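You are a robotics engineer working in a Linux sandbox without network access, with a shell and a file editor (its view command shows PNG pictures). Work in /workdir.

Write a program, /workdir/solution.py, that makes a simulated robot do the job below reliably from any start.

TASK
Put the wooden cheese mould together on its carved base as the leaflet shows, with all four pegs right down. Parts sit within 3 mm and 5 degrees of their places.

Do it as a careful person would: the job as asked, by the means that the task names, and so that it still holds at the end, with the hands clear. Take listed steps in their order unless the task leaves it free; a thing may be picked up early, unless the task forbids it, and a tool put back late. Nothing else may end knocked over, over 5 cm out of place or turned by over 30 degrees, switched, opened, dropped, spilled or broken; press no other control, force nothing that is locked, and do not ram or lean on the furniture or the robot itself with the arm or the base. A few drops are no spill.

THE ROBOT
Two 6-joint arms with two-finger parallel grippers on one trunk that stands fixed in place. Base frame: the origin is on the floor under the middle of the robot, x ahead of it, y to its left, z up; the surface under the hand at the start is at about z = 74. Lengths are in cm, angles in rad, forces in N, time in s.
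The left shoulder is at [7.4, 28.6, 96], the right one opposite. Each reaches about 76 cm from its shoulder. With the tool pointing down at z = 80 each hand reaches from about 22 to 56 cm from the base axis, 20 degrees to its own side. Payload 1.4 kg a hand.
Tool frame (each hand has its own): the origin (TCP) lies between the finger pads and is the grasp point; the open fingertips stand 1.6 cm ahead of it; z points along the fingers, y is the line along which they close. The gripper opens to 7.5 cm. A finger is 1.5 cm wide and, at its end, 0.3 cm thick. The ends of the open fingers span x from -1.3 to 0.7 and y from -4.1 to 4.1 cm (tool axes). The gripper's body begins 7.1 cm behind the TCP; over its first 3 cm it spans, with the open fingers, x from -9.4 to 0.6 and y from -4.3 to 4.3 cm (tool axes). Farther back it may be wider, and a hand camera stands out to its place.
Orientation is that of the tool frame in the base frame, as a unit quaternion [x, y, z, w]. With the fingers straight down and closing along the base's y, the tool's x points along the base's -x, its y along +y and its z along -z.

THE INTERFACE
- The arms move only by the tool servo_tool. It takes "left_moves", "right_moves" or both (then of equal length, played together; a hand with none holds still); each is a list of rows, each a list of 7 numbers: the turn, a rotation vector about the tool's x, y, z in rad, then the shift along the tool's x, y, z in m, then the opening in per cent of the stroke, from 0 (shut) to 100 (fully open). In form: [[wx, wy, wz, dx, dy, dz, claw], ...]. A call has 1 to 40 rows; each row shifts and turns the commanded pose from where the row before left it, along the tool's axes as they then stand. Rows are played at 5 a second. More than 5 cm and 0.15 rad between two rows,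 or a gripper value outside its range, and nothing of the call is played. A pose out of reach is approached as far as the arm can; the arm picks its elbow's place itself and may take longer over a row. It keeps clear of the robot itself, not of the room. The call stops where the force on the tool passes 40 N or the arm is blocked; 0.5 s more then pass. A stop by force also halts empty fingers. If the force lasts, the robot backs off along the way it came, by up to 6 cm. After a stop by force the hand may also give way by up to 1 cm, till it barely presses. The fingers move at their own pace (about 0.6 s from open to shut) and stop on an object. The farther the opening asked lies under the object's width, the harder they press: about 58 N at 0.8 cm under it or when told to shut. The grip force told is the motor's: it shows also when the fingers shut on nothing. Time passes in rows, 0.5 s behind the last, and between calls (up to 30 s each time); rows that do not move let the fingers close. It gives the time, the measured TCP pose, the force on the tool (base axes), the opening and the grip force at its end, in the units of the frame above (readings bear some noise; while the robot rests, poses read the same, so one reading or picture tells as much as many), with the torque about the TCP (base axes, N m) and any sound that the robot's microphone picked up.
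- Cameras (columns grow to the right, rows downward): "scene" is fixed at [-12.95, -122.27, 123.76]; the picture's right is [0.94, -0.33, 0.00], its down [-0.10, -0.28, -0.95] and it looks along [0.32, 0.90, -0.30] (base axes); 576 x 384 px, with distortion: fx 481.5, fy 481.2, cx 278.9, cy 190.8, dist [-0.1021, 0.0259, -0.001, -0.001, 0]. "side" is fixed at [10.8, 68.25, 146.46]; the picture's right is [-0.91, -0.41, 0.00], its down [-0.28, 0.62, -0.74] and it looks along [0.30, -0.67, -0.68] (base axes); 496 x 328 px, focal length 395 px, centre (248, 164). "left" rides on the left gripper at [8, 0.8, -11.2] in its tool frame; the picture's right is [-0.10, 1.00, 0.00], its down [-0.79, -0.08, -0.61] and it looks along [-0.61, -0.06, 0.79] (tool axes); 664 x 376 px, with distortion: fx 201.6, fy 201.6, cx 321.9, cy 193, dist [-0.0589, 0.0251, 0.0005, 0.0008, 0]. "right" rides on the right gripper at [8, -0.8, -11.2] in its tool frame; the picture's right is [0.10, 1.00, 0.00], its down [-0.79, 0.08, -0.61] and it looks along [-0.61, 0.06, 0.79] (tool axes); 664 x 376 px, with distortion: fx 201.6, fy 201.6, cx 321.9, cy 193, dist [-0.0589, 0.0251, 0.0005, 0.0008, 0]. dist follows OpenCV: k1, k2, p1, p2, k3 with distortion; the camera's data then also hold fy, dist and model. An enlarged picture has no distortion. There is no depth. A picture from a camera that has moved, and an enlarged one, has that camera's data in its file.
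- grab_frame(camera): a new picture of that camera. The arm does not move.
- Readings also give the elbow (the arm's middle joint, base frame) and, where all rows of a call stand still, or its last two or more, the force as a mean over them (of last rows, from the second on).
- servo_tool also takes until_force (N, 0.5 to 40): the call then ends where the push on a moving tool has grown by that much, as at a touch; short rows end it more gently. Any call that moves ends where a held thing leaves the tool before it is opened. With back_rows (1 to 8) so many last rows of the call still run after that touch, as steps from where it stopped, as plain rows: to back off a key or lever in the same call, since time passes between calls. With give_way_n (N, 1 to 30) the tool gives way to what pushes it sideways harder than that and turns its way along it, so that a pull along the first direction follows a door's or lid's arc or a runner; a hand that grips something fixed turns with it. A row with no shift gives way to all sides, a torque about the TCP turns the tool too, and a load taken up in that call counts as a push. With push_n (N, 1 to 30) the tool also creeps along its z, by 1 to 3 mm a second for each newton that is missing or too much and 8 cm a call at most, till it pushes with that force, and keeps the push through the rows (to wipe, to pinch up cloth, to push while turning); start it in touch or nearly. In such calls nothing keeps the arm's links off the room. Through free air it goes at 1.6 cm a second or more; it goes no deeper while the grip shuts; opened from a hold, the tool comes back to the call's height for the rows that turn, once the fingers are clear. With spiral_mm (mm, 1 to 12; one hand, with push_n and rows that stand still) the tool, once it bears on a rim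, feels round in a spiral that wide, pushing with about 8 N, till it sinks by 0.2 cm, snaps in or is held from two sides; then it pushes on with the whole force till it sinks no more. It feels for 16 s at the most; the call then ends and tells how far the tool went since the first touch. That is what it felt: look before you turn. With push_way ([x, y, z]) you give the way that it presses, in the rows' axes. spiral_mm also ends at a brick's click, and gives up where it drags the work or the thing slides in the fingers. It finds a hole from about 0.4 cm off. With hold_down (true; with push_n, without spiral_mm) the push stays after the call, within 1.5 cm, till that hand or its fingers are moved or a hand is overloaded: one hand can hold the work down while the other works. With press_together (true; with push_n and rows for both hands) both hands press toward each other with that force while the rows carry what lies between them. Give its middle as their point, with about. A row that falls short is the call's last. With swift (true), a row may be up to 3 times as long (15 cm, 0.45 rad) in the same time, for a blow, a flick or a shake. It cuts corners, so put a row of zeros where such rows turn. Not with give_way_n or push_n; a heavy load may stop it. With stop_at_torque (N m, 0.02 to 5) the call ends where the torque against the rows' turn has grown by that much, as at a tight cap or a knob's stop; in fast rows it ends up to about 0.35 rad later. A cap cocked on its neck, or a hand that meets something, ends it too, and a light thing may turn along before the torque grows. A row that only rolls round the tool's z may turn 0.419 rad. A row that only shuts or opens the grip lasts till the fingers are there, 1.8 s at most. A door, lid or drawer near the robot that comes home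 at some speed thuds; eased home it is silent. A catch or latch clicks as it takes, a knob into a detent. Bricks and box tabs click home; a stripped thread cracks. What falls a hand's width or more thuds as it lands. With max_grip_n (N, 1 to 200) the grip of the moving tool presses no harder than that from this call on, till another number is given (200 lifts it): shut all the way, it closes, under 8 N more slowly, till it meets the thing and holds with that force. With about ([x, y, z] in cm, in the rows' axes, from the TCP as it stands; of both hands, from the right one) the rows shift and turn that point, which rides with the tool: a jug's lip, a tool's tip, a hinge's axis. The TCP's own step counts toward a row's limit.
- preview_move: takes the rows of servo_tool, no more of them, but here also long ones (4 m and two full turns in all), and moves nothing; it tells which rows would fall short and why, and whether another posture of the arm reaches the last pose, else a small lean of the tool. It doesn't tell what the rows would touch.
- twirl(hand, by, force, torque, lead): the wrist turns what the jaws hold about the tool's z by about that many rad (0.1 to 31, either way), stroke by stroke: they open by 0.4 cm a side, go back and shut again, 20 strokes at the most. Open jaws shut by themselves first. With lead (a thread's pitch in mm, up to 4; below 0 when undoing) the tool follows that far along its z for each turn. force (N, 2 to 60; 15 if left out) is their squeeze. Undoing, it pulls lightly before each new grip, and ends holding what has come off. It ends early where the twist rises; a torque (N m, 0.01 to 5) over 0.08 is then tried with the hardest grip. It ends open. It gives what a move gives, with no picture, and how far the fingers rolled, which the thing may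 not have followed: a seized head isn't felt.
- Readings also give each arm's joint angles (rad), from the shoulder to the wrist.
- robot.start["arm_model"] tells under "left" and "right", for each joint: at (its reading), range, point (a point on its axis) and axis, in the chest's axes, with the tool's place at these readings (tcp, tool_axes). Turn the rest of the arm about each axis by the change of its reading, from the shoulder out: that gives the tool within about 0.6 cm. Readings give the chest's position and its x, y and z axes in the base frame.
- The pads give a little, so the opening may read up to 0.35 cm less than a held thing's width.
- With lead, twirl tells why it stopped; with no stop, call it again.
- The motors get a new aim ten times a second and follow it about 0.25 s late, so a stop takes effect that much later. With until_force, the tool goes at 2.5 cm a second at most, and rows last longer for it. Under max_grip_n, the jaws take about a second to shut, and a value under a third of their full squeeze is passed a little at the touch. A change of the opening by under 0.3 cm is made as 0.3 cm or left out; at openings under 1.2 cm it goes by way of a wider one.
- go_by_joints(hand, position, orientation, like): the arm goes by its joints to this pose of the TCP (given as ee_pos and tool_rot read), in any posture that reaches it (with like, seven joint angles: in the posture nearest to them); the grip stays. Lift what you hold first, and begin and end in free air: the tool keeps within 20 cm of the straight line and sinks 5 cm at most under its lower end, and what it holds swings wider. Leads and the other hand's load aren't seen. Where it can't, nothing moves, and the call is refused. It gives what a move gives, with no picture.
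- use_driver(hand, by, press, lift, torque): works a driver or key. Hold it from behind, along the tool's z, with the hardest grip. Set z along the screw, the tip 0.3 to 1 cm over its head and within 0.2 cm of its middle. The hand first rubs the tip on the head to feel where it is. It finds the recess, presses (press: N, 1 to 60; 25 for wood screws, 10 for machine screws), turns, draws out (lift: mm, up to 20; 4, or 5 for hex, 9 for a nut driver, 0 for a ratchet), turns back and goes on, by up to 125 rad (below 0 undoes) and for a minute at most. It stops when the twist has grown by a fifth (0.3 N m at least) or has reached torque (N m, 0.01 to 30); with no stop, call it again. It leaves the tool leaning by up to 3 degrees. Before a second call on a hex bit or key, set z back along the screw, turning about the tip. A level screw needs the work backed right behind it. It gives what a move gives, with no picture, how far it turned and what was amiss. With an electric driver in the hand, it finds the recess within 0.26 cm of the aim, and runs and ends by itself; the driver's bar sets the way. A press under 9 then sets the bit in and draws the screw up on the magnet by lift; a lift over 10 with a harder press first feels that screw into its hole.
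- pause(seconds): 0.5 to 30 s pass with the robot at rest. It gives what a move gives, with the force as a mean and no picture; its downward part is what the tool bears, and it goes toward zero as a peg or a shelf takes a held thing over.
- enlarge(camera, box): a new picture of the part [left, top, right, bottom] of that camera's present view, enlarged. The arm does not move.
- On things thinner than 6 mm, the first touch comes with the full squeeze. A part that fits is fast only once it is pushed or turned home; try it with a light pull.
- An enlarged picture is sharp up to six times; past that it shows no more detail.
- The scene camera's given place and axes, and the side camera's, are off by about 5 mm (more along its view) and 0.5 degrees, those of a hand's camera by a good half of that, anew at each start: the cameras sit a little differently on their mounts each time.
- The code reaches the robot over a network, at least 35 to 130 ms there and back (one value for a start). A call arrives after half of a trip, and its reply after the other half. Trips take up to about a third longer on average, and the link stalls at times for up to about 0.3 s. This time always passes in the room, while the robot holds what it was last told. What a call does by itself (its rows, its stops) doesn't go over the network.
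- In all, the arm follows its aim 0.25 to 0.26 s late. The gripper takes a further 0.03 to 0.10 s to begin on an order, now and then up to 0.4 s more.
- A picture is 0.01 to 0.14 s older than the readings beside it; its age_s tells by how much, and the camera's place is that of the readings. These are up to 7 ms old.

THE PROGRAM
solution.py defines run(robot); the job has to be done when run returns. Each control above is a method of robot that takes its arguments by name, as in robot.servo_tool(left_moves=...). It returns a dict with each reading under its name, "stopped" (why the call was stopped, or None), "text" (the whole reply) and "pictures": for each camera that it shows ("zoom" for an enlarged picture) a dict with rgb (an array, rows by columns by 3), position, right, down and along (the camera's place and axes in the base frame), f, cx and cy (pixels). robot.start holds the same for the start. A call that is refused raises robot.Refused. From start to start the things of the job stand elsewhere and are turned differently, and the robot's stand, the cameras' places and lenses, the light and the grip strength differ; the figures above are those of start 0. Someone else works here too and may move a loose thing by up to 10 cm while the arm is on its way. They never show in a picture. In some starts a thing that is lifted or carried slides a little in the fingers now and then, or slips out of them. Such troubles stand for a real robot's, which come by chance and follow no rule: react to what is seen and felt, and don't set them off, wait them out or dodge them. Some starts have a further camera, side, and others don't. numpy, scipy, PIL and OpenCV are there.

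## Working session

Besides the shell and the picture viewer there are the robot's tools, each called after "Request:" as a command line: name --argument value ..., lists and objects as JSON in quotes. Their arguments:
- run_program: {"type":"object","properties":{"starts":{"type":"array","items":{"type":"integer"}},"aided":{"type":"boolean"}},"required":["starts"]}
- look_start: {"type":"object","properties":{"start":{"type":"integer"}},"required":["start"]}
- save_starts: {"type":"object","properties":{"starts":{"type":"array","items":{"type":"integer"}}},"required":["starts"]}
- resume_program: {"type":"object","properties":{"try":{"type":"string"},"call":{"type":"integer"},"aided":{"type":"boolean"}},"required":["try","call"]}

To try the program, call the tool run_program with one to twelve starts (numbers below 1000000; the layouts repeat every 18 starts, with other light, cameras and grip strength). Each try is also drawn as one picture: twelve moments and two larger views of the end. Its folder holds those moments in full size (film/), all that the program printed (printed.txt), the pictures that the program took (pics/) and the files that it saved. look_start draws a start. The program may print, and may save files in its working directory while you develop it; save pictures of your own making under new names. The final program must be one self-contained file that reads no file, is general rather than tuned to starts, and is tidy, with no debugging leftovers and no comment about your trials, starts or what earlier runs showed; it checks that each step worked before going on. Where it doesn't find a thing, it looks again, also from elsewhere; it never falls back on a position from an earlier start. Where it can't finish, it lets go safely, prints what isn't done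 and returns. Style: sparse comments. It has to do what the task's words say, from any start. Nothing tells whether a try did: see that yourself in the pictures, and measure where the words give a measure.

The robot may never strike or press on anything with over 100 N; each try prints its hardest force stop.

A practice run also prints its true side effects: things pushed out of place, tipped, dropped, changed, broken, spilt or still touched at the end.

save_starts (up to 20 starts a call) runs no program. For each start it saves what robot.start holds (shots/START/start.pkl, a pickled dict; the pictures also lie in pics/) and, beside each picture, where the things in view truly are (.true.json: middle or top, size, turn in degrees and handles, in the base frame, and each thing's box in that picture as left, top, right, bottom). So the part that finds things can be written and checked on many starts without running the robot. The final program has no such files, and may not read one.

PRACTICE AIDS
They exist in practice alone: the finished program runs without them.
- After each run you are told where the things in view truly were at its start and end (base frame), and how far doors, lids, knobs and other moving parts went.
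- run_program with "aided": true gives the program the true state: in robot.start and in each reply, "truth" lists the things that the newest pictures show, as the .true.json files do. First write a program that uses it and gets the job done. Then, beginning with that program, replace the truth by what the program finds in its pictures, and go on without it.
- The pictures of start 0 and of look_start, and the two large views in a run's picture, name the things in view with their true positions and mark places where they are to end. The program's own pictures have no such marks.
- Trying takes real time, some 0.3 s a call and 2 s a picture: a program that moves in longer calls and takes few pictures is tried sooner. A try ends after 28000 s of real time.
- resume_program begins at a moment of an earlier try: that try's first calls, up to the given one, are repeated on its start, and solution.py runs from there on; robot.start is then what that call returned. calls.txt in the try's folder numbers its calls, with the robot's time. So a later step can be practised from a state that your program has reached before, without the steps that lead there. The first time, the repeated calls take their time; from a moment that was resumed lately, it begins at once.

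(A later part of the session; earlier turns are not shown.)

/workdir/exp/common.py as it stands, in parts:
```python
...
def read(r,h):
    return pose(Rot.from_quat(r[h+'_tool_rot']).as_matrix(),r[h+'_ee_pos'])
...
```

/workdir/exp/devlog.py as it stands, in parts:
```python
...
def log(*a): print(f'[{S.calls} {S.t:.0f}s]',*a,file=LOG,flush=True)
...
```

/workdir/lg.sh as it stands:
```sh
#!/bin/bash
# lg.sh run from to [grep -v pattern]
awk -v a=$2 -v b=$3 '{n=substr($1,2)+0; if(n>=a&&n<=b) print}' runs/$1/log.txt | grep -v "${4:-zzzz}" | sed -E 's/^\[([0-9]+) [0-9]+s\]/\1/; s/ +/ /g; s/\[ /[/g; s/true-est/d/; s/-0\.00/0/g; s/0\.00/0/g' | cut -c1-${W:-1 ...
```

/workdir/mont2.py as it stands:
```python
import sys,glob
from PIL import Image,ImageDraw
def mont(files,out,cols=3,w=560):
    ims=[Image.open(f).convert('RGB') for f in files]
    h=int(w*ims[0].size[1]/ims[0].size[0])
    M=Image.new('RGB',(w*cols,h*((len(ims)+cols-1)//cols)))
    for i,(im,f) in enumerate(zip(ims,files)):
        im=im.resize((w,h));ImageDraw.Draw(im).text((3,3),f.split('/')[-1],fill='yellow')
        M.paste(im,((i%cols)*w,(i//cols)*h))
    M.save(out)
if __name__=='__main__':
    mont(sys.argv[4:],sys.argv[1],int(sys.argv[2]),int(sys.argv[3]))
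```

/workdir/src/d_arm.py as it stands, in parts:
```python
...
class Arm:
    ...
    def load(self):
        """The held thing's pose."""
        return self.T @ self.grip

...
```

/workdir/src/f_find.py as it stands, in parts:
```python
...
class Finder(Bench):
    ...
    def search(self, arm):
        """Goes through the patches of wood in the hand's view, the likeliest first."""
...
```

View /workdir/runs/039_start39/film.png

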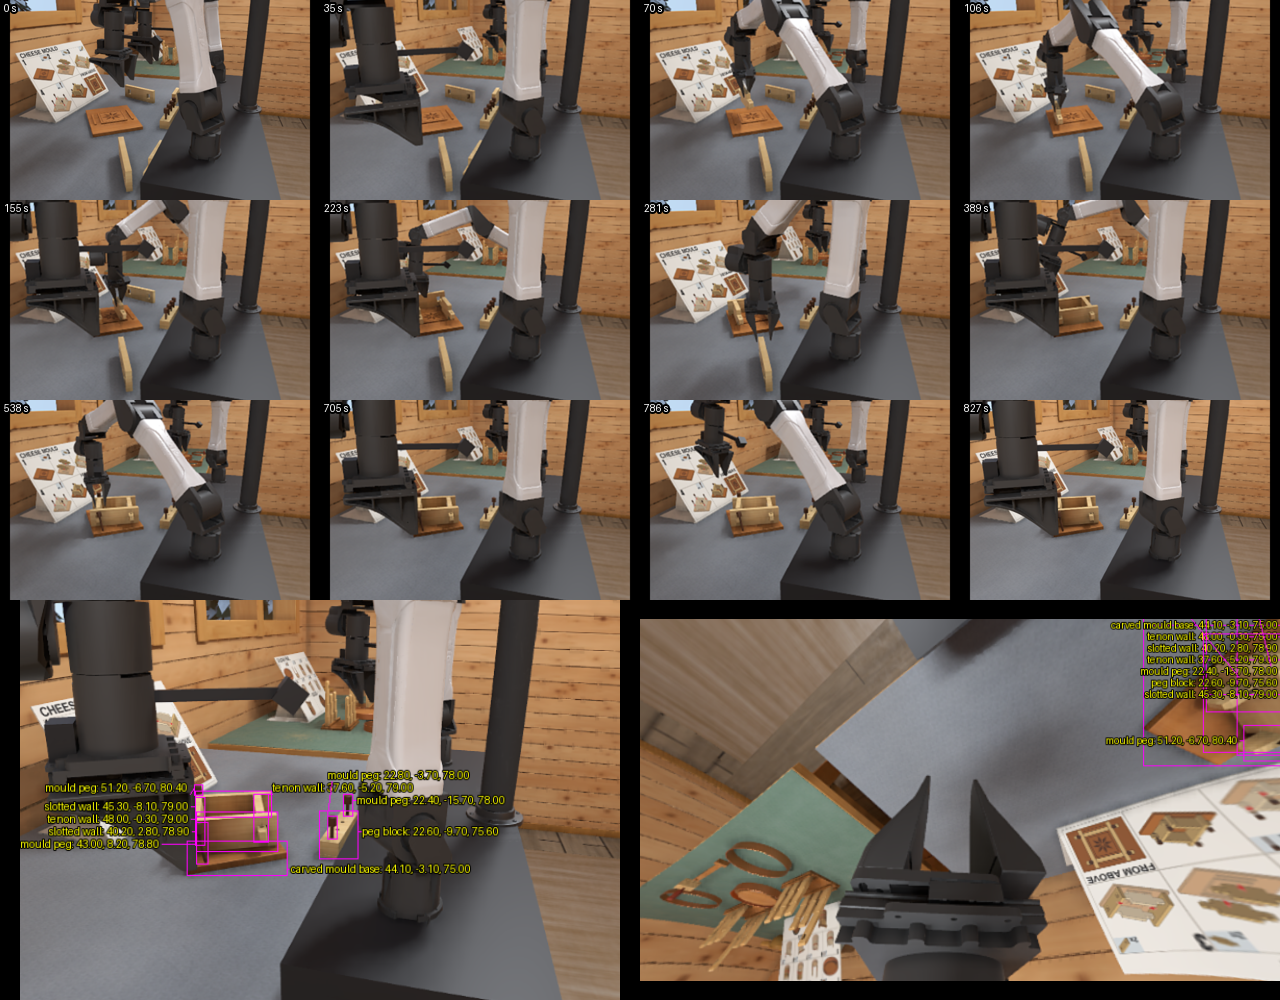

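```bash
cd /workdir && W=150 ./lg.sh 039_start39 300 340 '\]        *\(peg\|slott\)' | grep -v "tenon.*-5\.[0-9]* 1\.[34]"
```

```text
301 look left base 0.86 [43.22 -2.43 -53.59] err [-0.38] [0.72 -2.42] f 312 
301 tenon 0.98 [0.01 5.82 1.42 0.20 0.16 -0.23] d [0.01 0.05 -0.02]
301 HELD peg 0.99 [-2.80 6.05 10.46 1.04 -4.45 3.17] d [-0.06 0.02 -0.14] grip [-0.15 0.03 6.89]
302 slide miss [0.30 -0.09 0.89] [0.28 0.42 0.05] F [0.0, 0.0, 0.7]
303 look left base 0.87 [43.48 -2.43 -53.48] err [-0.51] [0.62 -2.32] f 391 
303 tenon 0.97 [-0.02 5.82 1.43 0.20 0.24 -0.25] d [0.04 0.05 -0.03]
303 HELD peg 0.95 [-4.09 5.42 7.85 0.01 -0.35 -0.15] d [-0.02 0.07 -0.05] grip [-0.17 0.02 6.92]
304 settle True 1 [-0.13 0.10 -0.50] [0.92 1.13 -0.20]
305 sink 0.80 [-0.01 -0.02 -0.47] F [2.4, -1.8, 3.7]
306 press 3 moved [0.23 -0.16 0.11] F [-0.1, -0.9, 0.4]
307 >> gauge
308 look left base 0.88 [43.20 -2.38 -53.52] err [-0.57] [0.58 -2.18] f 356 
308 tenon 0.97 [0.03 5.79 1.44 -0.16 0.27 -0.35] d [-0.01 0.07 -0.04]
308 HELD peg 0.98 [-2.85 6.24 8.22 0.73 -2.37 0.24] d [-0.10 0.01 -0.02] grip [-0.17 0.02 6.92]
308 look left base 0.88 [43.19 -2.37 -53.52] err [-0.57] [0.60 -2.14] f 356 
308 tenon 0.96 [0.03 5.78 1.44 -0.22 0.28 -0.35] d [-0.01 0.07 -0.04]
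308 HELD peg 0.78 [-2.37 6.19 7.39 0.66 -1.54 0.24] d [-0.62 0.05 0.81] grip [-0.71 0.07 7.76]
309 sink -1.51 [0.02 -0.02 0.96] F [1.9, 0.1, 1.1]
310 slide miss [-0.03 0.15 0.29] [0 -0.22 0.02] F [0.1, -0.2, -0.3]
311 slide miss [-0.13 0.16 -0.14] [0.22 0.12 -0.07] F [0.9, -0.9, 0.4]
312 look left base 0.89 [44.01 -2.38 -53.22] err [-0.16] [0.46 -2.59] f 550 
312 tenon 0.92 [0.01 5.82 1.43 -0.21 0.20 -0.34] d [0.02 0.03 -0.03]
312 HELD peg 0.80 [-7.72 5.25 6.86 0 -0.72 -0.23] d [-0.55 0.01 0.84] grip [-0.71 0.07 7.76]
316 settle True 4 [-0.15 0.18 -0.49] [0.12 1.80 2.47]
317 look left base 0.87 [43.93 -2.58 -53.48] err [-0.16] [0.45 -2.71] f 534 
317 tenon 0.95 [0.01 5.82 1.43 -0.16 0.16 -0.28] d [0.02 0.03 -0.03]
317 HELD peg 0.76 [-7.07 6.04 5.99 1.43 -1.25 -2.23] d [-0.56 0.10 0.81] grip [-0.71 0.07 7.76]
319 settle True 2 [-0.15 0.04 -0.47] [0.33 1.74 2.21]
320 look left base 0.88 [43.94 -2.55 -53.46] err [-0.14] [0.47 -2.74] f 538 
320 tenon 0.91 [0.01 5.82 1.42 -0.17 0.16 -0.29] d [0.01 0.03 -0.02]
320 HELD peg 0.76 [-7.03 5.95 6.00 1.27 -1.29 -2.25] d [-0.57 0.04 0.80] grip [-0.71 0.07 7.76]
321 sink 1.30 [-0.20 0.19 -1.20] F [-1.6, 1.1, -1.0]
322 press 4 moved [0.17 -0.10 -0.12] F [-0.7, 0.1, 3.8]
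323 press 7 moved [-0.14 0.08 -0.15] F [0.2, 0.2, 6.7]
325 look left base 0.88 [44.00 -2.45 -53.41] err [-0.10] [0.84 -2.65] f 576 
325 tenon 0.97 [-0.02 5.81 1.41 -0.09 -0.23 -0.22] d [0.07 0.04 0.09]
325 HELD peg 0.74 [-7.39 5.85 4.91 1.11 0.37 -2.20] d [-0.52 0.03 0.49] grip [-0.71 0.06 7.51]
325 >> drive
326 press 10 moved [-0.06 0.13 -0.18] F [-0.3, 0.0, 10.3]
328 look left base 0.88 [44.07 -2.41 -53.36] err [-0.09] [0.86 -2.56] f 559 
328 tenon 0.97 [-0.04 5.82 1.40 0 -0.43 -0.20] d [-0.04 0.02 0.20]
328 HELD peg 0.71 [-7.44 5.86 4.91 1.03 0.57 -1.15] d [-0.56 0.08 0.49] grip [-0.71 0.06 7.49]
329 press 14 moved [-0.13 0.12 -0.23] F [-1.1, -0.2, 15.2]
331 look left base 0.89 [44.07 -2.42 -53.35] err [-0.11] [0.83 -2.63] f 555 
331 tenon 0.98 [0 5.83 1.41 -0.01 -0.26 -0.19] d [0.05 0.03 0.09]
331 HELD peg 0.74 [-7.40 5.88 4.94 0.85 0.55 -1.08] d [-0.46 0.07 0.46] grip [-0.71 0.06 7.49]
332 press 18 moved [-0.21 0.20 -0.33] F [-2.0, -0.5, 18.6]
333 press 22 moved [-2.12 1.97 -3.75] F [-0.4, 0.9, 12.2]
335 look left base 0.78 [43.90 -2.54 -53.19] err [-0.33] [0.50 -1.65] f 559 
335 tenon 0.36 [0 5.83 1.41 -0.01 -0.26 -0.19] d [0.18 -0.95 0.59]
335 HELD peg 0.79 [-10.69 5.58 0.82 -1.74 8.17 -0.70] d [-0.39 0.05 0.62] grip [-0.71 0.05 7.41]
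335 TROUBLE a peg has left its hole
335 >> back_off
336 >> caught
337 sink -1.00 [0.25 -0.16 1.11] F [-0.6, 0.0, -0.7]
339 slide miss [-0.01 0 -0.34] [0.09 0.14 -0.02] F [-1.2, 1.2, 0.5]
340 press 8 moved [0.18 -0.17 -0.47] F [0.9, -0.7, 10.7]
```

```bash
cd /workdir && sed -n '303,310p' runs/039_start39/calls.txt | cut -c1-420; python3 - <<'EOF'
import pickle,numpy as np
np.set_printoptions(precision=2,suppress=True,linewidth=200)
f=open('runs/039_start39/states.pkl','rb')
while True:
    try: tag,st=pickle.load(f)
    except EOFError: break
    if 300<=st['calls']<=312:
        a=st['arms'][0];print(st['calls'],tag[0],'read',a['read'][:3,3],'cmd',a['command'][:3,3],'q',np.degrees(a['q']),'stick',np.degrees(a['stick']).ravel())
EOF
```

```text
303 486.9 s enlarge
304 488.5 s servo_tool
305 490.2 s servo_tool
306 491.8 s servo_tool
307 493.0 s servo_tool
308 493.0 s enlarge
309 495.2 s servo_tool
310 498.6 s servo_tool
301 look read [45.91  3.88 91.7 ] cmd [45.5   3.96 91.3 ] q [-34.02  61.8   24.42  87.64  -1.9  -16.19] stick [0.7  2.12 1.15 1.43 1.36 0.89 0.7  1.78 1.15 0.67 0.96 0.85]
303 look read [45.29  4.27 89.29] cmd [45.55  4.21 89.84] q [-34.33  64.01  26.18  87.77  -1.86 -19.21] stick [0.7  2.12 1.15 1.43 1.36 0.89 0.7  1.78 1.15 0.67 0.96 0.85]
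307 gauge read [46.19  3.95 89.7 ] cmd [45.97  4.11 88.97] q [-34.05  65.31  22.39  87.99  -1.79 -19.1 ] stick [0.7  2.12 1.32 1.31 1.36 0.89 0.7  1.78 1.15 0.67 0.96 0.85]
308 look read [46.19  3.95 89.7 ] cmd [45.97  4.11 88.97] q [-34.05  65.31  22.39  87.99  -1.79 -19.1 ] stick [0.7  2.12 1.32 1.31 1.36 0.89 0.7  1.78 1.15 0.67 0.96 0.85]
308 look read [46.19  3.95 89.7 ] cmd [45.97  4.11 88.97] q [-34.05  65.31  22.39  87.99  -1.79 -19.1 ] stick [0.7  2.12 1.32 1.31 1.36 0.89 0.7  1.78 1.15 0.67 0.96 0.85]
312 look read [43.17  7.63 88.77] cmd [43.04  7.79 88.63] q [-32.29  46.31  60.2   70.67  -2.2  -21.04] stick [0.7  2.12 1.32 1.31 1.36 0.89 0.7  1.78 1.15 0.67 0.96 0.85]
```

```bash
cd /workdir && python3 mont2.py v/m.jpg 2 800 runs/039_start39/fit320.jpg runs/039_start39/fit331.jpg && W=150 ./lg.sh 039_start40 440 476 '\]        *\(peg\|slott\)' | grep -v "tenon.* 5\.[0-9]* 1\.[34]"
```

```text
446 settle False 8 [-0.28 -0.20 -0.71] [-0.38 -0.74 -1.67]
447 sink 1.01 [-0.19 -0.11 -0.66] F [0.1, 0.2, 4.4]
448 press 3 moved [0.02 0.05 0] F [2.1, 0.3, 5.3]
449 >> gauge
450 look right base 0.89 [51.05 -4.66 74.92] err [0.15] [1.95 -2.54] f 355 
450 tenon 0.92 [-0.01 -5.88 1.42 -0.02 -0.05 0.14] d [0.13 0.03 -0.02]
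450 HELD peg 0.95 [-3.40 -6.16 8.22 0.74 0.08 -13.31] d [-0.01 0.10 0.08] grip [-0.28 -0.01 7.08]
450 look right base 0.89 [51.06 -4.66 74.94] err [0.16] [1.93 -2.59] f 355 
450 tenon 0.92 [-0.02 -5.88 1.43 -0.05 -0.06 0.12] d [0.14 0.03 -0.03]
450 HELD peg 0.73 [-2.71 -6.28 7.41 0.66 0.19 -13.33] d [-0.72 0.21 0.89] grip [-1.01 -0.04 7.90]
451 sink -1.49 [-0.12 -0.02 1.48] F [0.1, -0.5, 0.0]
452 slide miss [0 0.02 0.49] [0.21 -0.75 -0.02] F [-0.8, -0.2, -0.2]
453 slide miss [-0.02 -0.03 0.26] [0.12 -0.44 -0.05] F [1.1, 0.3, 0.6]
454 look right base 0.92 [51.70 -4.59 74.88] err [0.25] [1.60 -2.69] f 489 
454 tenon 0.84 [0.08 -5.89 1.42 -0.08 -0.02 0.22] d [0.04 0.04 -0.02]
454 HELD peg 0.74 [-7.88 -5.29 6.13 0.01 0.48 -14.90] d [-0.76 0.16 0.87] grip [-1.01 -0.04 7.90]
456 settle True 2 [-0.14 -0.07 -0.50] [-0.85 1.06 0.18]
457 look right base 0.92 [51.74 -4.56 74.73] err [0.30] [1.59 -2.76] f 463 
457 tenon 0.90 [0.08 -5.88 1.43 -0.11 -0.10 0.25] d [0.04 0.03 -0.03]
457 HELD peg 0.73 [-7.04 -6.02 6.05 -0.54 -1.31 -15.01] d [-0.82 0.18 0.85] grip [-1.01 -0.04 7.90]
459 settle True 2 [-0.11 -0.05 -0.34] [-0.60 1.01 -0.73]
460 look right base 0.92 [51.70 -4.51 74.97] err [0.29] [1.60 -2.72] f 469 
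460 tenon 0.91 [0.07 -5.89 1.43 -0.08 -0.06 0.13] d [0.05 0.04 -0.03]
460 HELD peg 0.74 [-7.11 -6.01 5.82 -0.54 -1.00 -14.51] d [-0.77 0.17 0.88] grip [-1.01 -0.04 7.90]
461 sink 1.12 [-0.21 -0.04 -0.87] F [-0.3, -1.1, -0.5]
462 press 4 moved [-0.17 -0.13 -0.39] F [-0.6, -0.7, 5.1]
463 press 7 moved [-0.08 -0.16 -0.17] F [-0.1, -0.7, 7.4]
465 look right base 0.91 [51.69 -4.58 75.04] err [0.30] [1.59 -2.79] f 524 
465 tenon 0.81 [0 -5.89 1.39 0.01 -0.63 0.08] d [0.03 0.12 0.21]
465 HELD peg 0.82 [-7.47 -5.62 4.97 0.34 0.28 -14.69] d [-0.77 0.19 0.43] grip [-1.01 -0.04 7.42]
465 >> drive
466 press 10 moved [-0.13 -0.08 -0.24] F [-1.2, -1.0, 12.5]
468 look right base 0.92 [51.65 -4.52 74.97] err [0.28] [1.63 -2.70] f 496 
468 tenon 0.83 [0.04 -5.87 1.38 0.23 -0.85 0.44] d [0 0.11 0.22]
468 HELD peg 0.87 [-7.45 -5.67 4.94 0.37 0.42 -14.61] d [-0.77 0.15 0.46] grip [-1.01 -0.04 7.42]
469 press 14 moved [-0.19 -0.20 -0.35] F [0.1, -0.9, 18.6]
470 press 18 moved [-2.94 -2.30 -5.50] F [2.9, 0.3, 9.1]
472 look right base 0.86 [51.43 -4.52 75.98] err [0.03] [-1.05 -1.78] f 500 
472 tenon 0.78 [0.79 -5.88 1.42 0.61 -0.17 0.43] d [-0.71 0.26 0.58]
472 HELD peg 0.80 [-11.08 -3.52 -1.03 2.51 10.74 -16.58] d [-1.41 0.37 0.89] grip [-1.01 -0.06 7.34]
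472 TROUBLE a peg has left its hole
472 >> back_off
473 >> back_off
474 >> caught
475 sink -1.00 [0.24 0.07 0.92] F [-1.2, 0.0, -0.5]
```

View /workdir/v/m.jpg

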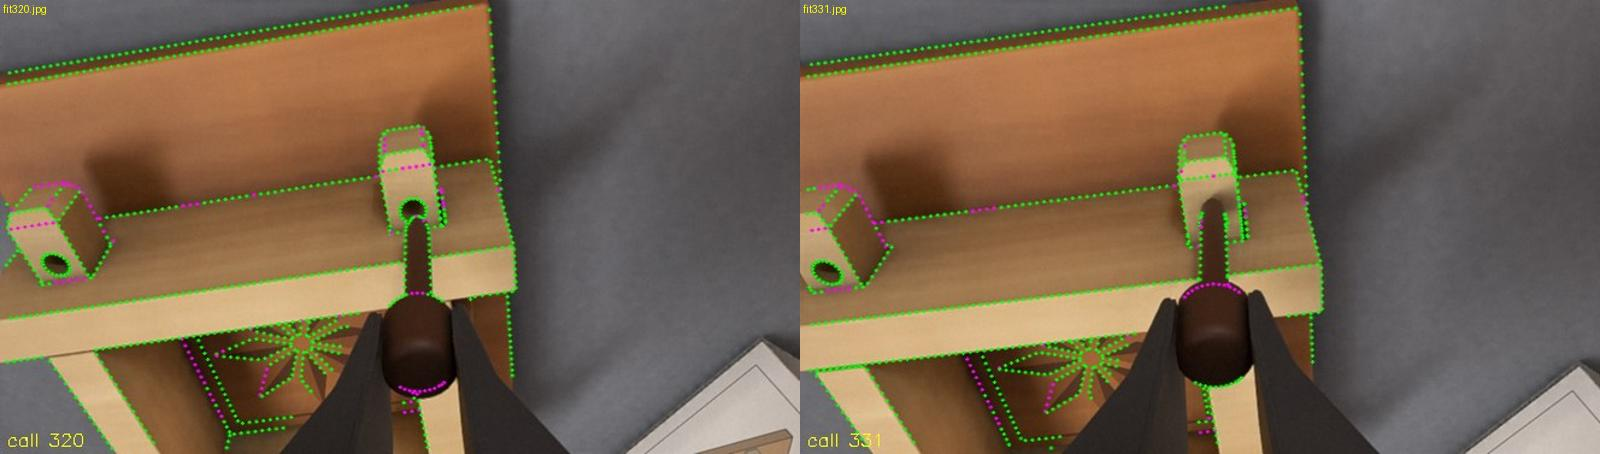

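```bash
cd /workdir && W=150 ./lg.sh 039_start40 432 447 '\]        *\(peg\|slott\|tenon\)'; cat > st.py <<'EOF'
import pickle,numpy as np,sys
np.set_printoptions(precision=2,suppress=True,linewidth=200)
f=open(f'runs/{sys.argv[1]}/states.pkl','rb');k=int(sys.argv[2]);lo,hi=map(int,sys.argv[3:5])
while True:
    try: tag,st=pickle.load(f)
    except EOFError: break
    if lo<=st['calls']<=hi:
        a=st['arms'][k];print(st['calls'],tag[0],'read',a['read'][:3,3],'cmd',a['command'][:3,3],'q',np.degrees(a['q']).round(1),'stick',np.degrees(a['stick']).ravel().round(1))
EOF
python3 st.py 039_start40 1 432 456
```

```text
432 settle True 3 [-0.03 -0.11 -0.08] [0.17 0.07 -0.22]
433 claw 0 1.56
434 slide miss [-0.02 0 0.10] [-0.03 0.15 -0.11] F [-0.9, -0.4, 0.2]
434 >> put_peg
436 look right base 0.90 [51.40 -4.76 74.75] err [-0.20] [1.74 -2.25] f 333 
436 HELD peg 0.97 [-4.46 -5.69 10.20 0.36 -0.13 -14.86] d [-0.01 0.16 -0.20] grip [-0.24 0 7.06]
437 slide miss [-0.22 0.01 0.06] [-0.21 -0.12 -0.10] F [-1.6, -0.4, 0.7]
438 look right base 0.91 [51.14 -4.59 74.87] err [-0.17] [1.99 -2.41] f 355 
438 HELD peg 0.92 [-3.76 -6.34 8.85 0.38 -0.31 -15.03] d [0.09 0.08 0.05] grip [-0.28 -0.01 7.08]
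446 settle False 8 [-0.28 -0.20 -0.71] [-0.38 -0.74 -1.67]
447 sink 1.01 [-0.19 -0.11 -0.66] F [0.1, 0.2, 4.4]
434 put_peg read [ 37.45 -11.29  84.71] cmd [ 37.44 -11.3   84.81] q [ 28.4  19.7 112.4  31.7  14.6  39.2] stick [0.7 2.9 0.8 1.3 0.9 1.  0.7 0.7 1.2 0.4 1.1 1.1]
436 look read [ 55.64 -10.81  91.46] cmd [ 55.45 -10.82  91.37] q [19.6 62.7 23.8 76.8 14.2 38.1] stick [0.7 2.9 0.8 1.3 0.9 1.  0.7 0.7 1.2 0.4 1.1 1.1]
438 look read [ 56.16 -10.18  90.09] cmd [ 55.94 -10.17  90.16] q [20.1 65.8 20.8 76.4 13.9 37.6] stick [0.7 2.9 0.8 1.3 0.9 1.  0.7 0.7 1.2 0.4 1.1 1.1]
449 gauge read [56.06 -9.84 89.15] cmd [55.88 -9.98 88.7 ] q [20.4 68.8 16.9 78.3 14.4 39. ] stick [0.7 3.  0.8 1.2 0.9 1.  0.8 0.7 1.4 0.4 1.  1.1]
450 look read [56.06 -9.84 89.15] cmd [55.88 -9.98 88.7 ] q [20.4 68.8 16.9 78.3 14.4 39. ] stick [0.7 3.  0.8 1.2 0.9 1.  0.8 0.7 1.4 0.4 1.  1.1]
450 look read [56.06 -9.84 89.15] cmd [55.88 -9.98 88.7 ] q [20.4 68.8 16.9 78.3 14.4 39. ] stick [0.7 3.  0.8 1.2 0.9 1.  0.8 0.7 1.4 0.4 1.  1.1]
454 look read [ 54.32 -14.42  87.78] cmd [ 54.3  -14.45  88.04] q [16.2 50.3 55.4 59.  14.9 41.6] stick [0.7 3.  0.8 1.2 0.9 1.  0.8 0.7 1.4 0.4 1.  1.1]
```

```bash
cd /workdir && cat > gs.py <<'EOF'
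import re,glob,sys,numpy as np
np.set_printoptions(precision=2,suppress=True,linewidth=200)
R={}
for f in sorted(glob.glob(f'runs/{sys.argv[1]}_*/log.txt')):
    L=open(f).read().splitlines()
    for i,l in enumerate(L):
        if '>> gauge' in l:
            h=[]
            for m in L[i+1:i+60]:
                if 'HELD' in m: h.append(m)
                if re.search('sink|slide|settle|>>',m): break
            if len(h)<2: continue
            o=[]
            for m in (h[-2],h[-1]):
                g=re.search(r'HELD (\w+) +(\S+) \[(.*?)\] true-est \[(.*?)\]',m)
                if not g: break
                o.append((g[1],float(g[2]),np.array(g[3].split(),float),np.array(g[4].split(),float)))
            else: R.setdefault(o[0][0],[]).append((f[-10:-8],l.split()[0][1:],o[0][1],o[1][1],o[1][2][2]-o[0][2][2],o[0][3],o[1][3]))
for k,v in R.items():
    a=np.array([[r[2],r[3],r[4],np.linalg.norm(r[5]),np.linalg.norm(r[6])] for r in v])
    print(k,len(v),'median',np.median(a,0),'p90',np.percentile(np.abs(a),90,axis=0))
    for r,x in zip(v,a):
        if abs(x[2])>.3 or x[4]>.3 or x[0]-x[1]>.1: print('  ',r[0],r[1],x,r[5],r[6])
EOF
python3 gs.py 039; W=150 ./lg.sh 039_start40 70 84 'zzz' | tail -32
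```

```text
tenon 27 median [ 0.95  0.97 -0.08  0.14  0.07] p90 [0.99 1.   0.14 0.26 0.14]
   38 51 [ 0.71  0.95 -0.41  0.48  0.16] [ 0.16  0.19 -0.41] [ 0.03  0.16 -0.  ]
   40 177 [ 0.99  1.   -0.71  0.72  0.04] [-0.09 -0.06 -0.71] [ 0.04 -0.01  0.  ]
slott 39 median [ 0.96  0.92 -0.05  0.2   0.1 ] p90 [1.   1.   0.49 0.74 0.78]
   37 155 [ 0.92  0.84 -0.47  0.5   0.08] [-0.11  0.14 -0.47] [-0.07 -0.03  0.  ]
   39 133 [ 0.97  0.82 -0.36  0.36  0.33] [-0.05 -0.03 -0.36] [-0.   -0.33 -0.  ]
   41 132 [ 0.93  0.79 -0.62  0.65  0.4 ] [ 0.03  0.2  -0.62] [ 0.02 -0.4  -0.  ]
   42 176 [ 0.97  0.92 -0.38  0.41  0.13] [ 0.13 -0.06 -0.38] [ 0.12 -0.05 -0.  ]
   43 123 [ 0.92  0.73 -0.63  0.73  0.57] [-0.05 -0.4  -0.61] [-0.05  0.57  0.02]
   43 139 [ 0.72  0.41 -0.24  0.51  0.78] [-0.07  0.47 -0.19] [-0.06  0.78  0.05]
   43 144 [0.69 0.73 0.17 0.66 0.6 ] [0.   0.64 0.18] [-0.05  0.6   0.01]
   43 161 [0.72 0.72 0.05 0.65 0.82] [-0.14  0.63  0.04] [-0.13  0.81 -0.  ]
   43 178 [ 0.72  0.44 -0.02  0.8   0.78] [-0.05  0.8  -0.01] [-0.05  0.78  0.01]
   43 191 [ 0.76  0.44 -0.08  0.8   1.01] [-0.02  0.79 -0.09] [-0.02  1.01 -0.01]
   43 196 [0.7  0.43 0.11 0.89 0.64] [0.02 0.88 0.12] [0.03 0.64 0.01]
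   43 214 [ 0.87  0.73 -0.99  1.18  0.98] [ 0.13 -0.63 -0.99] [0.1  0.97 0.  ]
   43 532 [ 0.75  0.64 -0.18  0.48  0.02] [-0.11 -0.43 -0.18] [-0.02 -0.01  0.  ]
   43 548 [ 0.91  0.82 -0.57  0.62  0.19] [-0.16 -0.19 -0.57] [-0.14 -0.13  0.  ]
   43 563 [ 0.83  0.64 -0.05  0.27  0.06] [-0.14 -0.22 -0.05] [-0.06  0.    0.  ]
   43 673 [ 0.82  0.66 -0.42  0.45  0.46] [-0.06 -0.12 -0.43] [-0.06 -0.46 -0.01]
   45 199 [ 0.96  0.91 -0.34  0.35  0.04] [ 0.03 -0.09 -0.34] [ 0.01  0.04 -0.  ]
peg 51 median [0.98 0.98 0.   0.11 0.1 ] p90 [1.   1.   0.09 0.29 1.02]
   39 307 [ 0.98  0.78 -0.83  0.1   1.02] [-0.1   0.01 -0.02] [-0.62  0.05  0.81]
   40 449 [ 0.95  0.73 -0.81  0.13  1.16] [-0.01  0.1   0.08] [-0.72  0.21  0.89]
   40 504 [ 0.85  0.85 -0.01  1.29  1.32] [-1.13  0.03  0.63] [-1.15  0.03  0.64]
   40 542 [0.93 0.93 0.   1.03 1.04] [-0.89 -0.06  0.52] [-0.9  -0.07  0.52]
   40 603 [0.04 0.59 0.   2.87 2.97] [ 1.86 -0.08 -2.18] [ 2.01 -0.11 -2.19]
   40 861 [ 0.91  0.91  0.   10.45 10.45] [ 0.18 -4.74 -9.31] [ 0.18 -4.74 -9.31]
   43 787 [0.94 0.95 0.49 0.58 0.12] [0.29 0.09 0.5 ] [ 0.1  -0.06  0.01]
70 look right base 0.83 [51.77 -4.46 74.23] err [0.10] [1.78 -2.47] f 274 
70 HELD tenon 0.95 [-0.42 -5.04 1.95 4.63 0.86 0.22] d [0.03 0.01 0.16] grip [-2.16 -0.01 5.02]
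78 settle False 8 [0.10 -0.01 -0.21] [0.18 0.14 -0.06]
79 sink 0.46 [-0.08 -0.04 -0.38] F [-2.8, -1.1, -0.6]
80 slide miss [0.25 -0.08 -0.13] [0.14 -0.53 0.15] F [1.0, 0.4, 0.3]
82 look right base 0.88 [51.66 -4.54 74.35] err [-0.11] [2.09 -2.53] f 283 
82 HELD tenon 0.94 [0.20 -5.84 1.60 4.61 0.09 -0.13] d [-0.04 0.04 0.11] grip [-2.16 -0.01 5.02]
83 STOPPED stopped in row 2 (right hand): the force on the tool passed its limit at 40 N (the readings are from after the stop); the commanded pose is
83 TROUBLE stopped in row 2 (right hand): the force on the tool passed its limit at 40 N (the readings are from after the stop); the commanded pose is
83 >> back_off
84 >> back_off
```

```bash
cd /workdir && for s in 41 43 46; do echo == $s; grep -E "MOVE|MEND|TROUBLE|faults|STOP|SHORT|TEXT|caught" runs/039_start$s/log.txt | sed -E 's/ +/ /g; s/ [0-9]+s\]//; s/^\[//; s/ wall//' | cut -c1-110 | head -64; done
```

```text
== 41
24 MOVE tenon [ 50.30 -28.22] seat [0.00 5.82] risk 5.4 right skew 0 hold [-1.90 0.00 4.87] tilt 35 yaw 93
70 faults ['t0.4']
70 MOVE tenon [30.41 12.79] seat [ 0.00 -5.82] risk 0.2 right skew 0 hold [-1.62 0.00 4.99] tilt 10 yaw 93
107 faults ['t0.4', 't0.5']
107 MOVE slotted [45.06 16.12] seat [-5.80 0.00] risk 1.6 left skew 0 hold [-1.90 0.00 4.87] tilt 35 yaw 3
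162 faults ['s0.4', 't1.2', 't0.9']
162 MEND tenon [0.00 5.82] 1.23
180 faults ['s0.7', 't0.2', 't0.8']
180 MOVE slotted [ 49.75 -36.17] seat [5.80 0.00] risk 0.0 right skew 0 hold [-0.06 0.00 5.00] tilt 5 yaw 4
188 STOPPED stopped in row 7 (right hand): the held thing left the tool; the commanded pose is now the measure
188 TROUBLE a slotted slipped out of the right hand
215 faults ['s0.6', 't0.2', 't0.8']
215 MOVE slotted [ 49.66 -36.25] seat [5.80 0.00] risk 0.0 right skew 0 hold [-0.06 0.00 5.00] tilt 5 yaw 3
254 faults ['s0.1', 's0.7', 't0.1', 't0.3']
254 MOVE peg [ 27.91 -17.92] seat [-7.20 5.82] risk 1.7 right skew 0 hold [-0.35 0.00 6.96] tilt 30 yaw 4
263 STOPPED stopped in row 13 (right hand): the held thing left the tool; the commanded pose is now the measur
263 TROUBLE a peg slipped out of the right hand
351 TROUBLE the base is not where it was
432 faults ['s0.1', 's0.6', 't0.1', 't0.4']
432 MOVE peg [ 26.96 -30.52] seat [-7.20 -5.82] risk 52.8 left skew 0 hold [-0.40 0.00 6.92] tilt 35 yaw -87
437 TROUBLE the peg is not where it was
523 TROUBLE the base is not where it was
608 TROUBLE the base is not where it was
689 TROUBLE not found: slotted
769 TROUBLE not found: slotted
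== 43
20 MOVE tenon [ 31.57 -22.29] seat [ 0.00 -5.82] risk 0.2 right skew 0 hold [-1.62 0.00 4.99] tilt 10 yaw 8
65 faults ['t0.7']
65 MOVE tenon [32.88 26.07] seat [0.00 5.82] risk 0.0 left skew 0 hold [-0.06 0.00 5.00] tilt 5 yaw 8
105 faults ['t0.6', 't0.6']
105 MOVE slotted [49.01 30.32] seat [5.80 0.00] risk 3.5 left skew 0 hold [-1.90 0.00 4.87] tilt 35 yaw -82
226 TROUBLE a slotted does not go over the tenons
247 faults ['s0.4', 't10.5', 't10.5']
247 MEND tenon [0.00 5.82] 10.46
274 TROUBLE the base is not where it was
292 TROUBLE a slotted is not in its place
310 faults ['t2.5', 't10.4']
310 MEND tenon [0.00 5.82] 2.53
336 faults ['t1.6', 't10.4']
336 MEND tenon [0.00 5.82] 1.56
362 faults ['t1.1', 't10.4']
362 MEND tenon [ 0.00 -5.82] 10.44
390 faults ['t1.1', 't2.3']
390 MEND tenon [ 0.00 -5.82] 2.33
419 faults ['t1.1', 't2.2']
419 MEND tenon [ 0.00 -5.82] 2.23
447 faults ['t1.1', 't2.2']
447 MEND tenon [ 0.00 -5.82] 2.17
476 faults ['t1.0', 't2.1']
476 MEND tenon [ 0.00 -5.82] 2.15
504 faults ['t1.1', 't2.2']
504 MOVE slotted [50.31 4.97] seat [5.80 0.00] risk 1.3 left skew 0 hold [-0.35 0.00 4.91] tilt 30 yaw -82
590 faults ['t4.4', 't4.2', 's0.4']
590 MEND tenon [0.00 5.82] 4.38
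617 faults ['t2.2', 't4.2', 's0.7']
617 MEND tenon [0.00 5.82] 2.25
643 faults ['t2.0', 't4.2', 's0.7']
643 MOVE slotted [ 53.07 -20.48] seat [-5.80 0.00] risk 0.0 right skew 0 hold [-0.12 0.00 4.99] tilt 10 yaw 98
720 faults ['t0.5', 't0.3', 's0.6', 's0.4']
720 MOVE peg [27.74 6.05] seat [ 7.20 -5.82] risk 2.7 left skew 0 hold [-0.40 0.00 6.92] tilt 35 yaw -82
724 TROUBLE the peg block is not where it was
741 faults ['t0.2', 't0.3', 's0.7', 's0.3']
741 MOVE peg [ 19.20 -10.97] seat [ 7.20 -5.82] risk 4.9 left skew 0 hold [-0.40 0.00 6.92] tilt 35 yaw -82
744 TROUBLE the peg block is not where it was
769 faults ['t0.2', 't0.2', 's0.5', 's0.5']
769 MOVE peg [17.76 7.87] seat [7.20 5.82] risk 4.8 left skew 0 hold [-0.00 0.00 7.05] tilt 0 yaw -127
840 faults ['t0.3', 't0.1', 's1.4', 's0.8', 'p0.5']
840 MEND slotted [5.80 0.00] 1.37
864 faults ['t0.1', 't0.2', 's0.7', 's1.5', 'p0.3']
864 MEND slotted [-5.80 0.00] 1.48
882 faults ['t0.3', 't0.2', 's0.8', 's0.5', 'p0.7']
882 MOVE peg [23.64 1.44] seat [ 7.20 -5.82] risk 2.7 left skew 0 hold [-0.40 0.00 6.92] tilt 35 yaw -82
953 faults ['t0.4', 't0.2', 's0.9', 's1.1', 'p0.4', 'p1.1']
953 MEND slotted [-5.80 0.00] 1.09
970 faults ['t0.5', 't0.2', 's0.9', 's0.2', 'p0.4', 'p1.1']
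970 MEND peg [7.32 5.83] 1.07
992 faults ['t0.3', 't0.3', 's1.0', 's0.7', 'p0.5', 'p-0.0']
992 MOVE peg [26.27 -1.85] seat [-7.20 -5.82] risk 0.0 right skew 0 hold [-0.06 0.00 7.05] tilt 5 yaw 8
1048 faults ['t0.4', 't0.2', 's0.6', 's0.6', 'p1.2', 'p0.5', 'p0.5']
1048 MEND peg [-7.29 -5.87] 1.21
1067 faults ['t0.2', 't0.2', 's0.9', 's0.8', 'p0.5', 'p0.4', 'p0.6']
1067 MOVE peg [20.01 5.55] seat [-7.20 5.82] risk 0.3 left skew 0 hold [-0.00 0.00 7.05] tilt 0 yaw 8
1124 >> caught
1155 >> caught
1185 >> caught
1226 faults ['t0.3', 't0.2', 's0.6', 's1.4', 'p0.9', 'p0.3', 'p1.0', 'p0.4']
1226 MEND slotted [-5.80 0.00] 1.41
1247 faults ['t0.2', 't0.2', 's0.6', 's0.8', 'p0.4', 'p0.4', 'p0.8', 'p0.4']
== 46
54 MOVE tenon [ 42.81 -26.74] seat [ 0.00 -5.82] risk 1.3 right skew 0 hold [-1.85 0.00 4.91] tilt 30 yaw 70
100 faults ['t0.5']
100 MOVE tenon [41.59 24.69] seat [0.00 5.82] risk 0.4 left skew 0 hold [0.12 0.00 4.99] tilt -10 yaw 71
140 faults ['t0.4', 't0.5']
140 MOVE slotted [ 59.46 -28.74] seat [-5.80 0.00] risk 1.3 right skew 0 hold [-1.85 0.00 4.91] tilt 30 yaw -1
190 faults ['t0.5', 't0.1', 's1.1']
190 MEND slotted [-5.80 0.00] 1.05
221 faults ['t0.4', 't0.1', 's0.3']
221 MOVE slotted [48.57 35.70] seat [5.80 0.00] risk 0.5 left skew 0 hold [-1.74 0.00 4.96] tilt 20 yaw -18
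267 faults ['t0.6', 's-0.0', 't0.1', 's1.3']
267 MEND slotted [-5.80 0.00] 1.33
298 faults ['t0.6', 's0.6', 't0.1', 's0.3']
298 MOVE peg [36.13 1.05] seat [ 7.20 -5.82] risk 3.2 left skew 0 hold [-0.40 0.00 6.92] tilt 35 yaw -33
346 faults ['p0.0', 't0.6', 's0.8', 't0.2', 's0.8']
346 MOVE peg [34.00 8.90] seat [-7.20 -5.82] risk 0.8 right skew 0 hold [-0.30 0.00 6.98] tilt 25 yaw 57
412 >> caught
455 faults ['p0.8', 'p0.0', 't0.5', 's0.6', 't0.2', 's0.6']
455 MOVE peg [35.68 -2.60] seat [7.20 5.82] risk 0.1 left skew 0 hold [-0.00 0.00 7.05] tilt 0 yaw -138
500 faults ['p0.7', 'p0.2', 'p0.9', 't0.6', 's0.9', 't0.2', 's0.5']
500 MOVE peg [33.86 4.42] seat [-7.20 5.82] risk 0.0 right skew 0 hold [-0.06 0.00 7.05] tilt 5 yaw 72
565 >> caught
596 >> caught
650 >> caught
682 >> caught
736 >> caught
780 faults ['p0.5', 'p1.2', 'p0.1', 'p0.8', 't0.5', 's0.8', 't0.1', 's1.7']
780 MEND slotted [-5.80 0.00] 1.71
812 faults ['p0.3', 'p1.0', 'p-0.0', 'p1.1', 't0.6', 's0.9', 't0.1', 's0.2']
812 MEND peg [7.35 5.87] 1.07
840 faults ['p0.7', 'p0.9', 'p0.2', 'p0.5', 't0.7', 's1.2', 't0.1', 's0.4']
840 MEND slotted [5.80 0.00] 1.24
867 faults ['p0.2', 'p1.2', 'p0.1', 'p0.7', 't0.7', 's-0.0', 't0.1', 's1.1']
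867 MEND peg [-7.35 5.86] 1.17
895 faults ['p0.4', 'p0.7', 'p0.1', 'p0.5', 't0.7', 's0.4', 't0.1', 's0.7']
```

```bash
cd /workdir && python3 st.py 039_start40 1 60 84 | cut -c1-130; W=150 ./lg.sh 039_start43 112 145 '\]        *\(tenon\)'; python3 mont2.py v/m.jpg 2 800 runs/039_start43/fit{115,117,123,126}.jpg 2>&1 | tail -1; ls runs/039_start43/fit1[1-3]*
```

```text
66 look read [57.94 -8.21 81.3 ] cmd [57.93 -8.4  81.22] q [17.9 75.9 22.2 67.1 28.2 52. ] stick [0.7 2.1 1.2 1.2 0.8 0.8 0.7 2.  
70 look read [56.35 -8.36 80.88] cmd [56.58 -8.38 81.99] q [18.5 68.6 37.4 60.6 27.2 51.6] stick [0.7 2.1 1.2 1.2 0.8 0.8 0.7 2.  
82 look read [57.15 -8.11 80.72] cmd [57.17 -8.23 80.39] q [18.4 72.7 29.8 63.7 27.5 51.4] stick [0.7 2.2 1.  1.2 0.9 0.8 0.7 1.7 
83 back_off read [57.18 -8.05 80.88] cmd [57.18 -8.05 80.88] q [18.4 70.9 33.1 61.4 27.6 51.4] stick [0.7 2.2 1.  1.2 0.9 0.8 0.7 
84 back_off read [57.18 -8.05 80.88] cmd [57.18 -8.05 80.88] q [18.4 70.9 33.1 61.4 27.6 51.4] stick [0.7 2.2 1.  1.2 0.9 0.8 0.7 
112 slide miss [0.39 -0.17 0.53] [-0.12 -0.80 -0.12] F [0.9, -0.2, -0.3]
112 >> put_slotted
115 look left base 0.87 [47.11 4.14 9.17] err [-0.28] [-0.12 0.44] f 304 
115 HELD slott 0.95 [9.81 0.08 6.66 -3.10 1.80 -90.12] d [-0.09 0.02 -0.15] grip [-2.08 -0.02 4.92]
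116 slide miss [0.47 -0.30 0.94] [-0.52 -1.39 -0.23] F [1.3, -0.6, -1.2]
117 look left base 0.79 [47.02 3.46 8.30] err [0.20] [1.10 -0.02] f 309 
117 HELD slott 0.95 [10.14 1.27 1.90 -0.32 1.21 -88.84] d [-0.08 -0.21 -0.30] grip [-2.08 -0.03 4.92]
119 settle True 2 [-0.05 -0.01 -0.32] [-0.69 0.30 0.05]
120 sink 0.63 [-0.04 -0.06 -0.05] F [-1.0, 0.2, 2.0]
121 press 3 moved [-0.11 -0.07 -0.07] F [1.8, -0.1, 8.4]
123 look left base 0.80 [47.04 3.50 8.22] err [0.25] [1.51 0] f 308 
123 HELD slott 0.94 [9.79 0.03 1.89 0.45 0.44 -90.07] d [-0.03 -0.27 -0.49] grip [-2.00 -0.06 4.80]
123 >> gauge
124 claw 2.3 2.34
125 claw 0 1.56
126 look left base 0.82 [47.12 3.53 8.11] err [0.30] [1.99 -0.06] f 305 
126 HELD slott 0.45 [9.64 0.18 1.72 0.55 0.92 -89.89] d [0 -0.48 -0.32] grip [-2.00 -0.06 4.80]
127 look left base 0.80 [47.10 3.52 8.26] err [0.23] [1.73 0.13] f 301 
127 HELD slott 0.92 [9.70 0.07 2.01 0.74 0.18 -90.12] d [-0.05 -0.40 -0.61] grip [-2.03 -0.09 4.47]
127 look left base 0.78 [47.09 3.53 8.29] err [0.22] [1.67 0.18] f 301 
127 HELD slott 0.73 [9.65 -0.91 1.38 -0.25 0 -90.40] d [-0.05 0.57 0.02] grip [-2.99 -0.13 5.09]
127 >> push_home
130 settle False 3 [-0.33 0.20 0.03] [0.08 -0.45 -0.05]
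131 look left base 0.78 [47.04 3.49 8.14] err [0.33] [1.72 -0.18] f 304 
131 HELD slott 0.70 [10.03 -0.16 1.49 -0.12 -0.17 -89.80] d [-0.08 0.56 -0.09] grip [-2.99 -0.13 5.09]
134 settle False 3 [-0.05 0.16 -0.09] [0.19 -0.06 -0.17]
135 look left base 0.81 [47.07 3.52 8.02] err [0.37] [1.77 -0.28] f 304 
135 HELD slott 0.70 [10.04 -0.13 1.53 0.02 -0.19 -89.71] d [-0.07 0.52 -0.13] grip [-2.99 -0.13 5.09]
138 settle False 3 [0.01 0.23 -0.13] [0.17 0.09 -0.23]
139 look left base 0.82 [47.04 3.47 7.84] err [0.44] [2.10 -0.36] f 304 
139 HELD slott 0.72 [10.05 -0.07 1.59 0.31 0.05 -89.59] d [-0.07 0.48 -0.19] grip [-2.99 -0.13 5.09]
139 >> gauge
140 claw 2.3 2.34
141 claw 0 1.56
142 look left base 0.79 [47.04 3.45 7.82] err [0.44] [2.07 -0.38] f 304 
142 HELD slott 0.72 [10.05 -0.06 1.59 0.33 0.01 -89.57] d [-0.07 0.47 -0.19] grip [-2.99 -0.13 5.09]
142 look left base 0.78 [47.04 3.46 7.93] err [0.38] [1.84 -0.31] f 304 
142 HELD slott 0.41 [10.02 -0.38 1.35 0.15 -0.17 -89.68] d [-0.06 0.78 0.05] grip [-3.27 -0.12 5.28]
143 slide miss [-0.18 0.08 0.10] [0.22 0.61 0.13] F [1.5, -0.2, 1.5]
144 look left base 0.79 [46.92 3.36 7.92] err [0.36] [1.84 -0.22] f 303 
144 HELD slott 0.75 [9.15 0.03 1.30 0.50 -0.25 -90.12] d [0.01 0.83 0.10] grip [-3.27 -0.12 5.28]
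144 >> gauge
145 claw 2.3 2.34
runs/039_start43/fit1102.jpg
runs/039_start43/fit1108.jpg
runs/039_start43/fit1114.jpg
runs/039_start43/fit1124.jpg
runs/039_start43/fit1127.jpg
runs/039_start43/fit1133.jpg
runs/039_start43/fit1139.jpg
runs/039_start43/fit1145.jpg
runs/039_start43/fit115.jpg
runs/039_start43/fit1155.jpg
runs/039_start43/fit1161.jpg
runs/039_start43/fit1169.jpg
runs/039_start43/fit117.jpg
runs/039_start43/fit1174.jpg
runs/039_start43/fit1178.jpg
runs/039_start43/fit1180.jpg
runs/039_start43/fit1185.jpg
runs/039_start43/fit1188.jpg
runs/039_start43/fit1194.jpg
runs/039_start43/fit1200.jpg
runs/039_start43/fit1206.jpg
runs/039_start43/fit1216.jpg
runs/039_start43/fit1221.jpg
runs/039_start43/fit1226.jpg
runs/039_start43/fit1229.jpg
runs/039_start43/fit123.jpg
runs/039_start43/fit1231.jpg
runs/039_start43/fit1237.jpg
runs/039_start43/fit1240.jpg
runs/039_start43/fit1243.jpg
runs/039_start43/fit1247.jpg
runs/039_start43/fit126.jpg
runs/039_start43/fit127.jpg
runs/039_start43/fit131.jpg
runs/039_start43/fit135.jpg
runs/039_start43/fit139.jpg
```

```bash
cd /workdir && python3 mont2.py v/m.jpg 2 800 runs/039_start43/fit{117,126,127,139}.jpg
```

```text
(no output)
```

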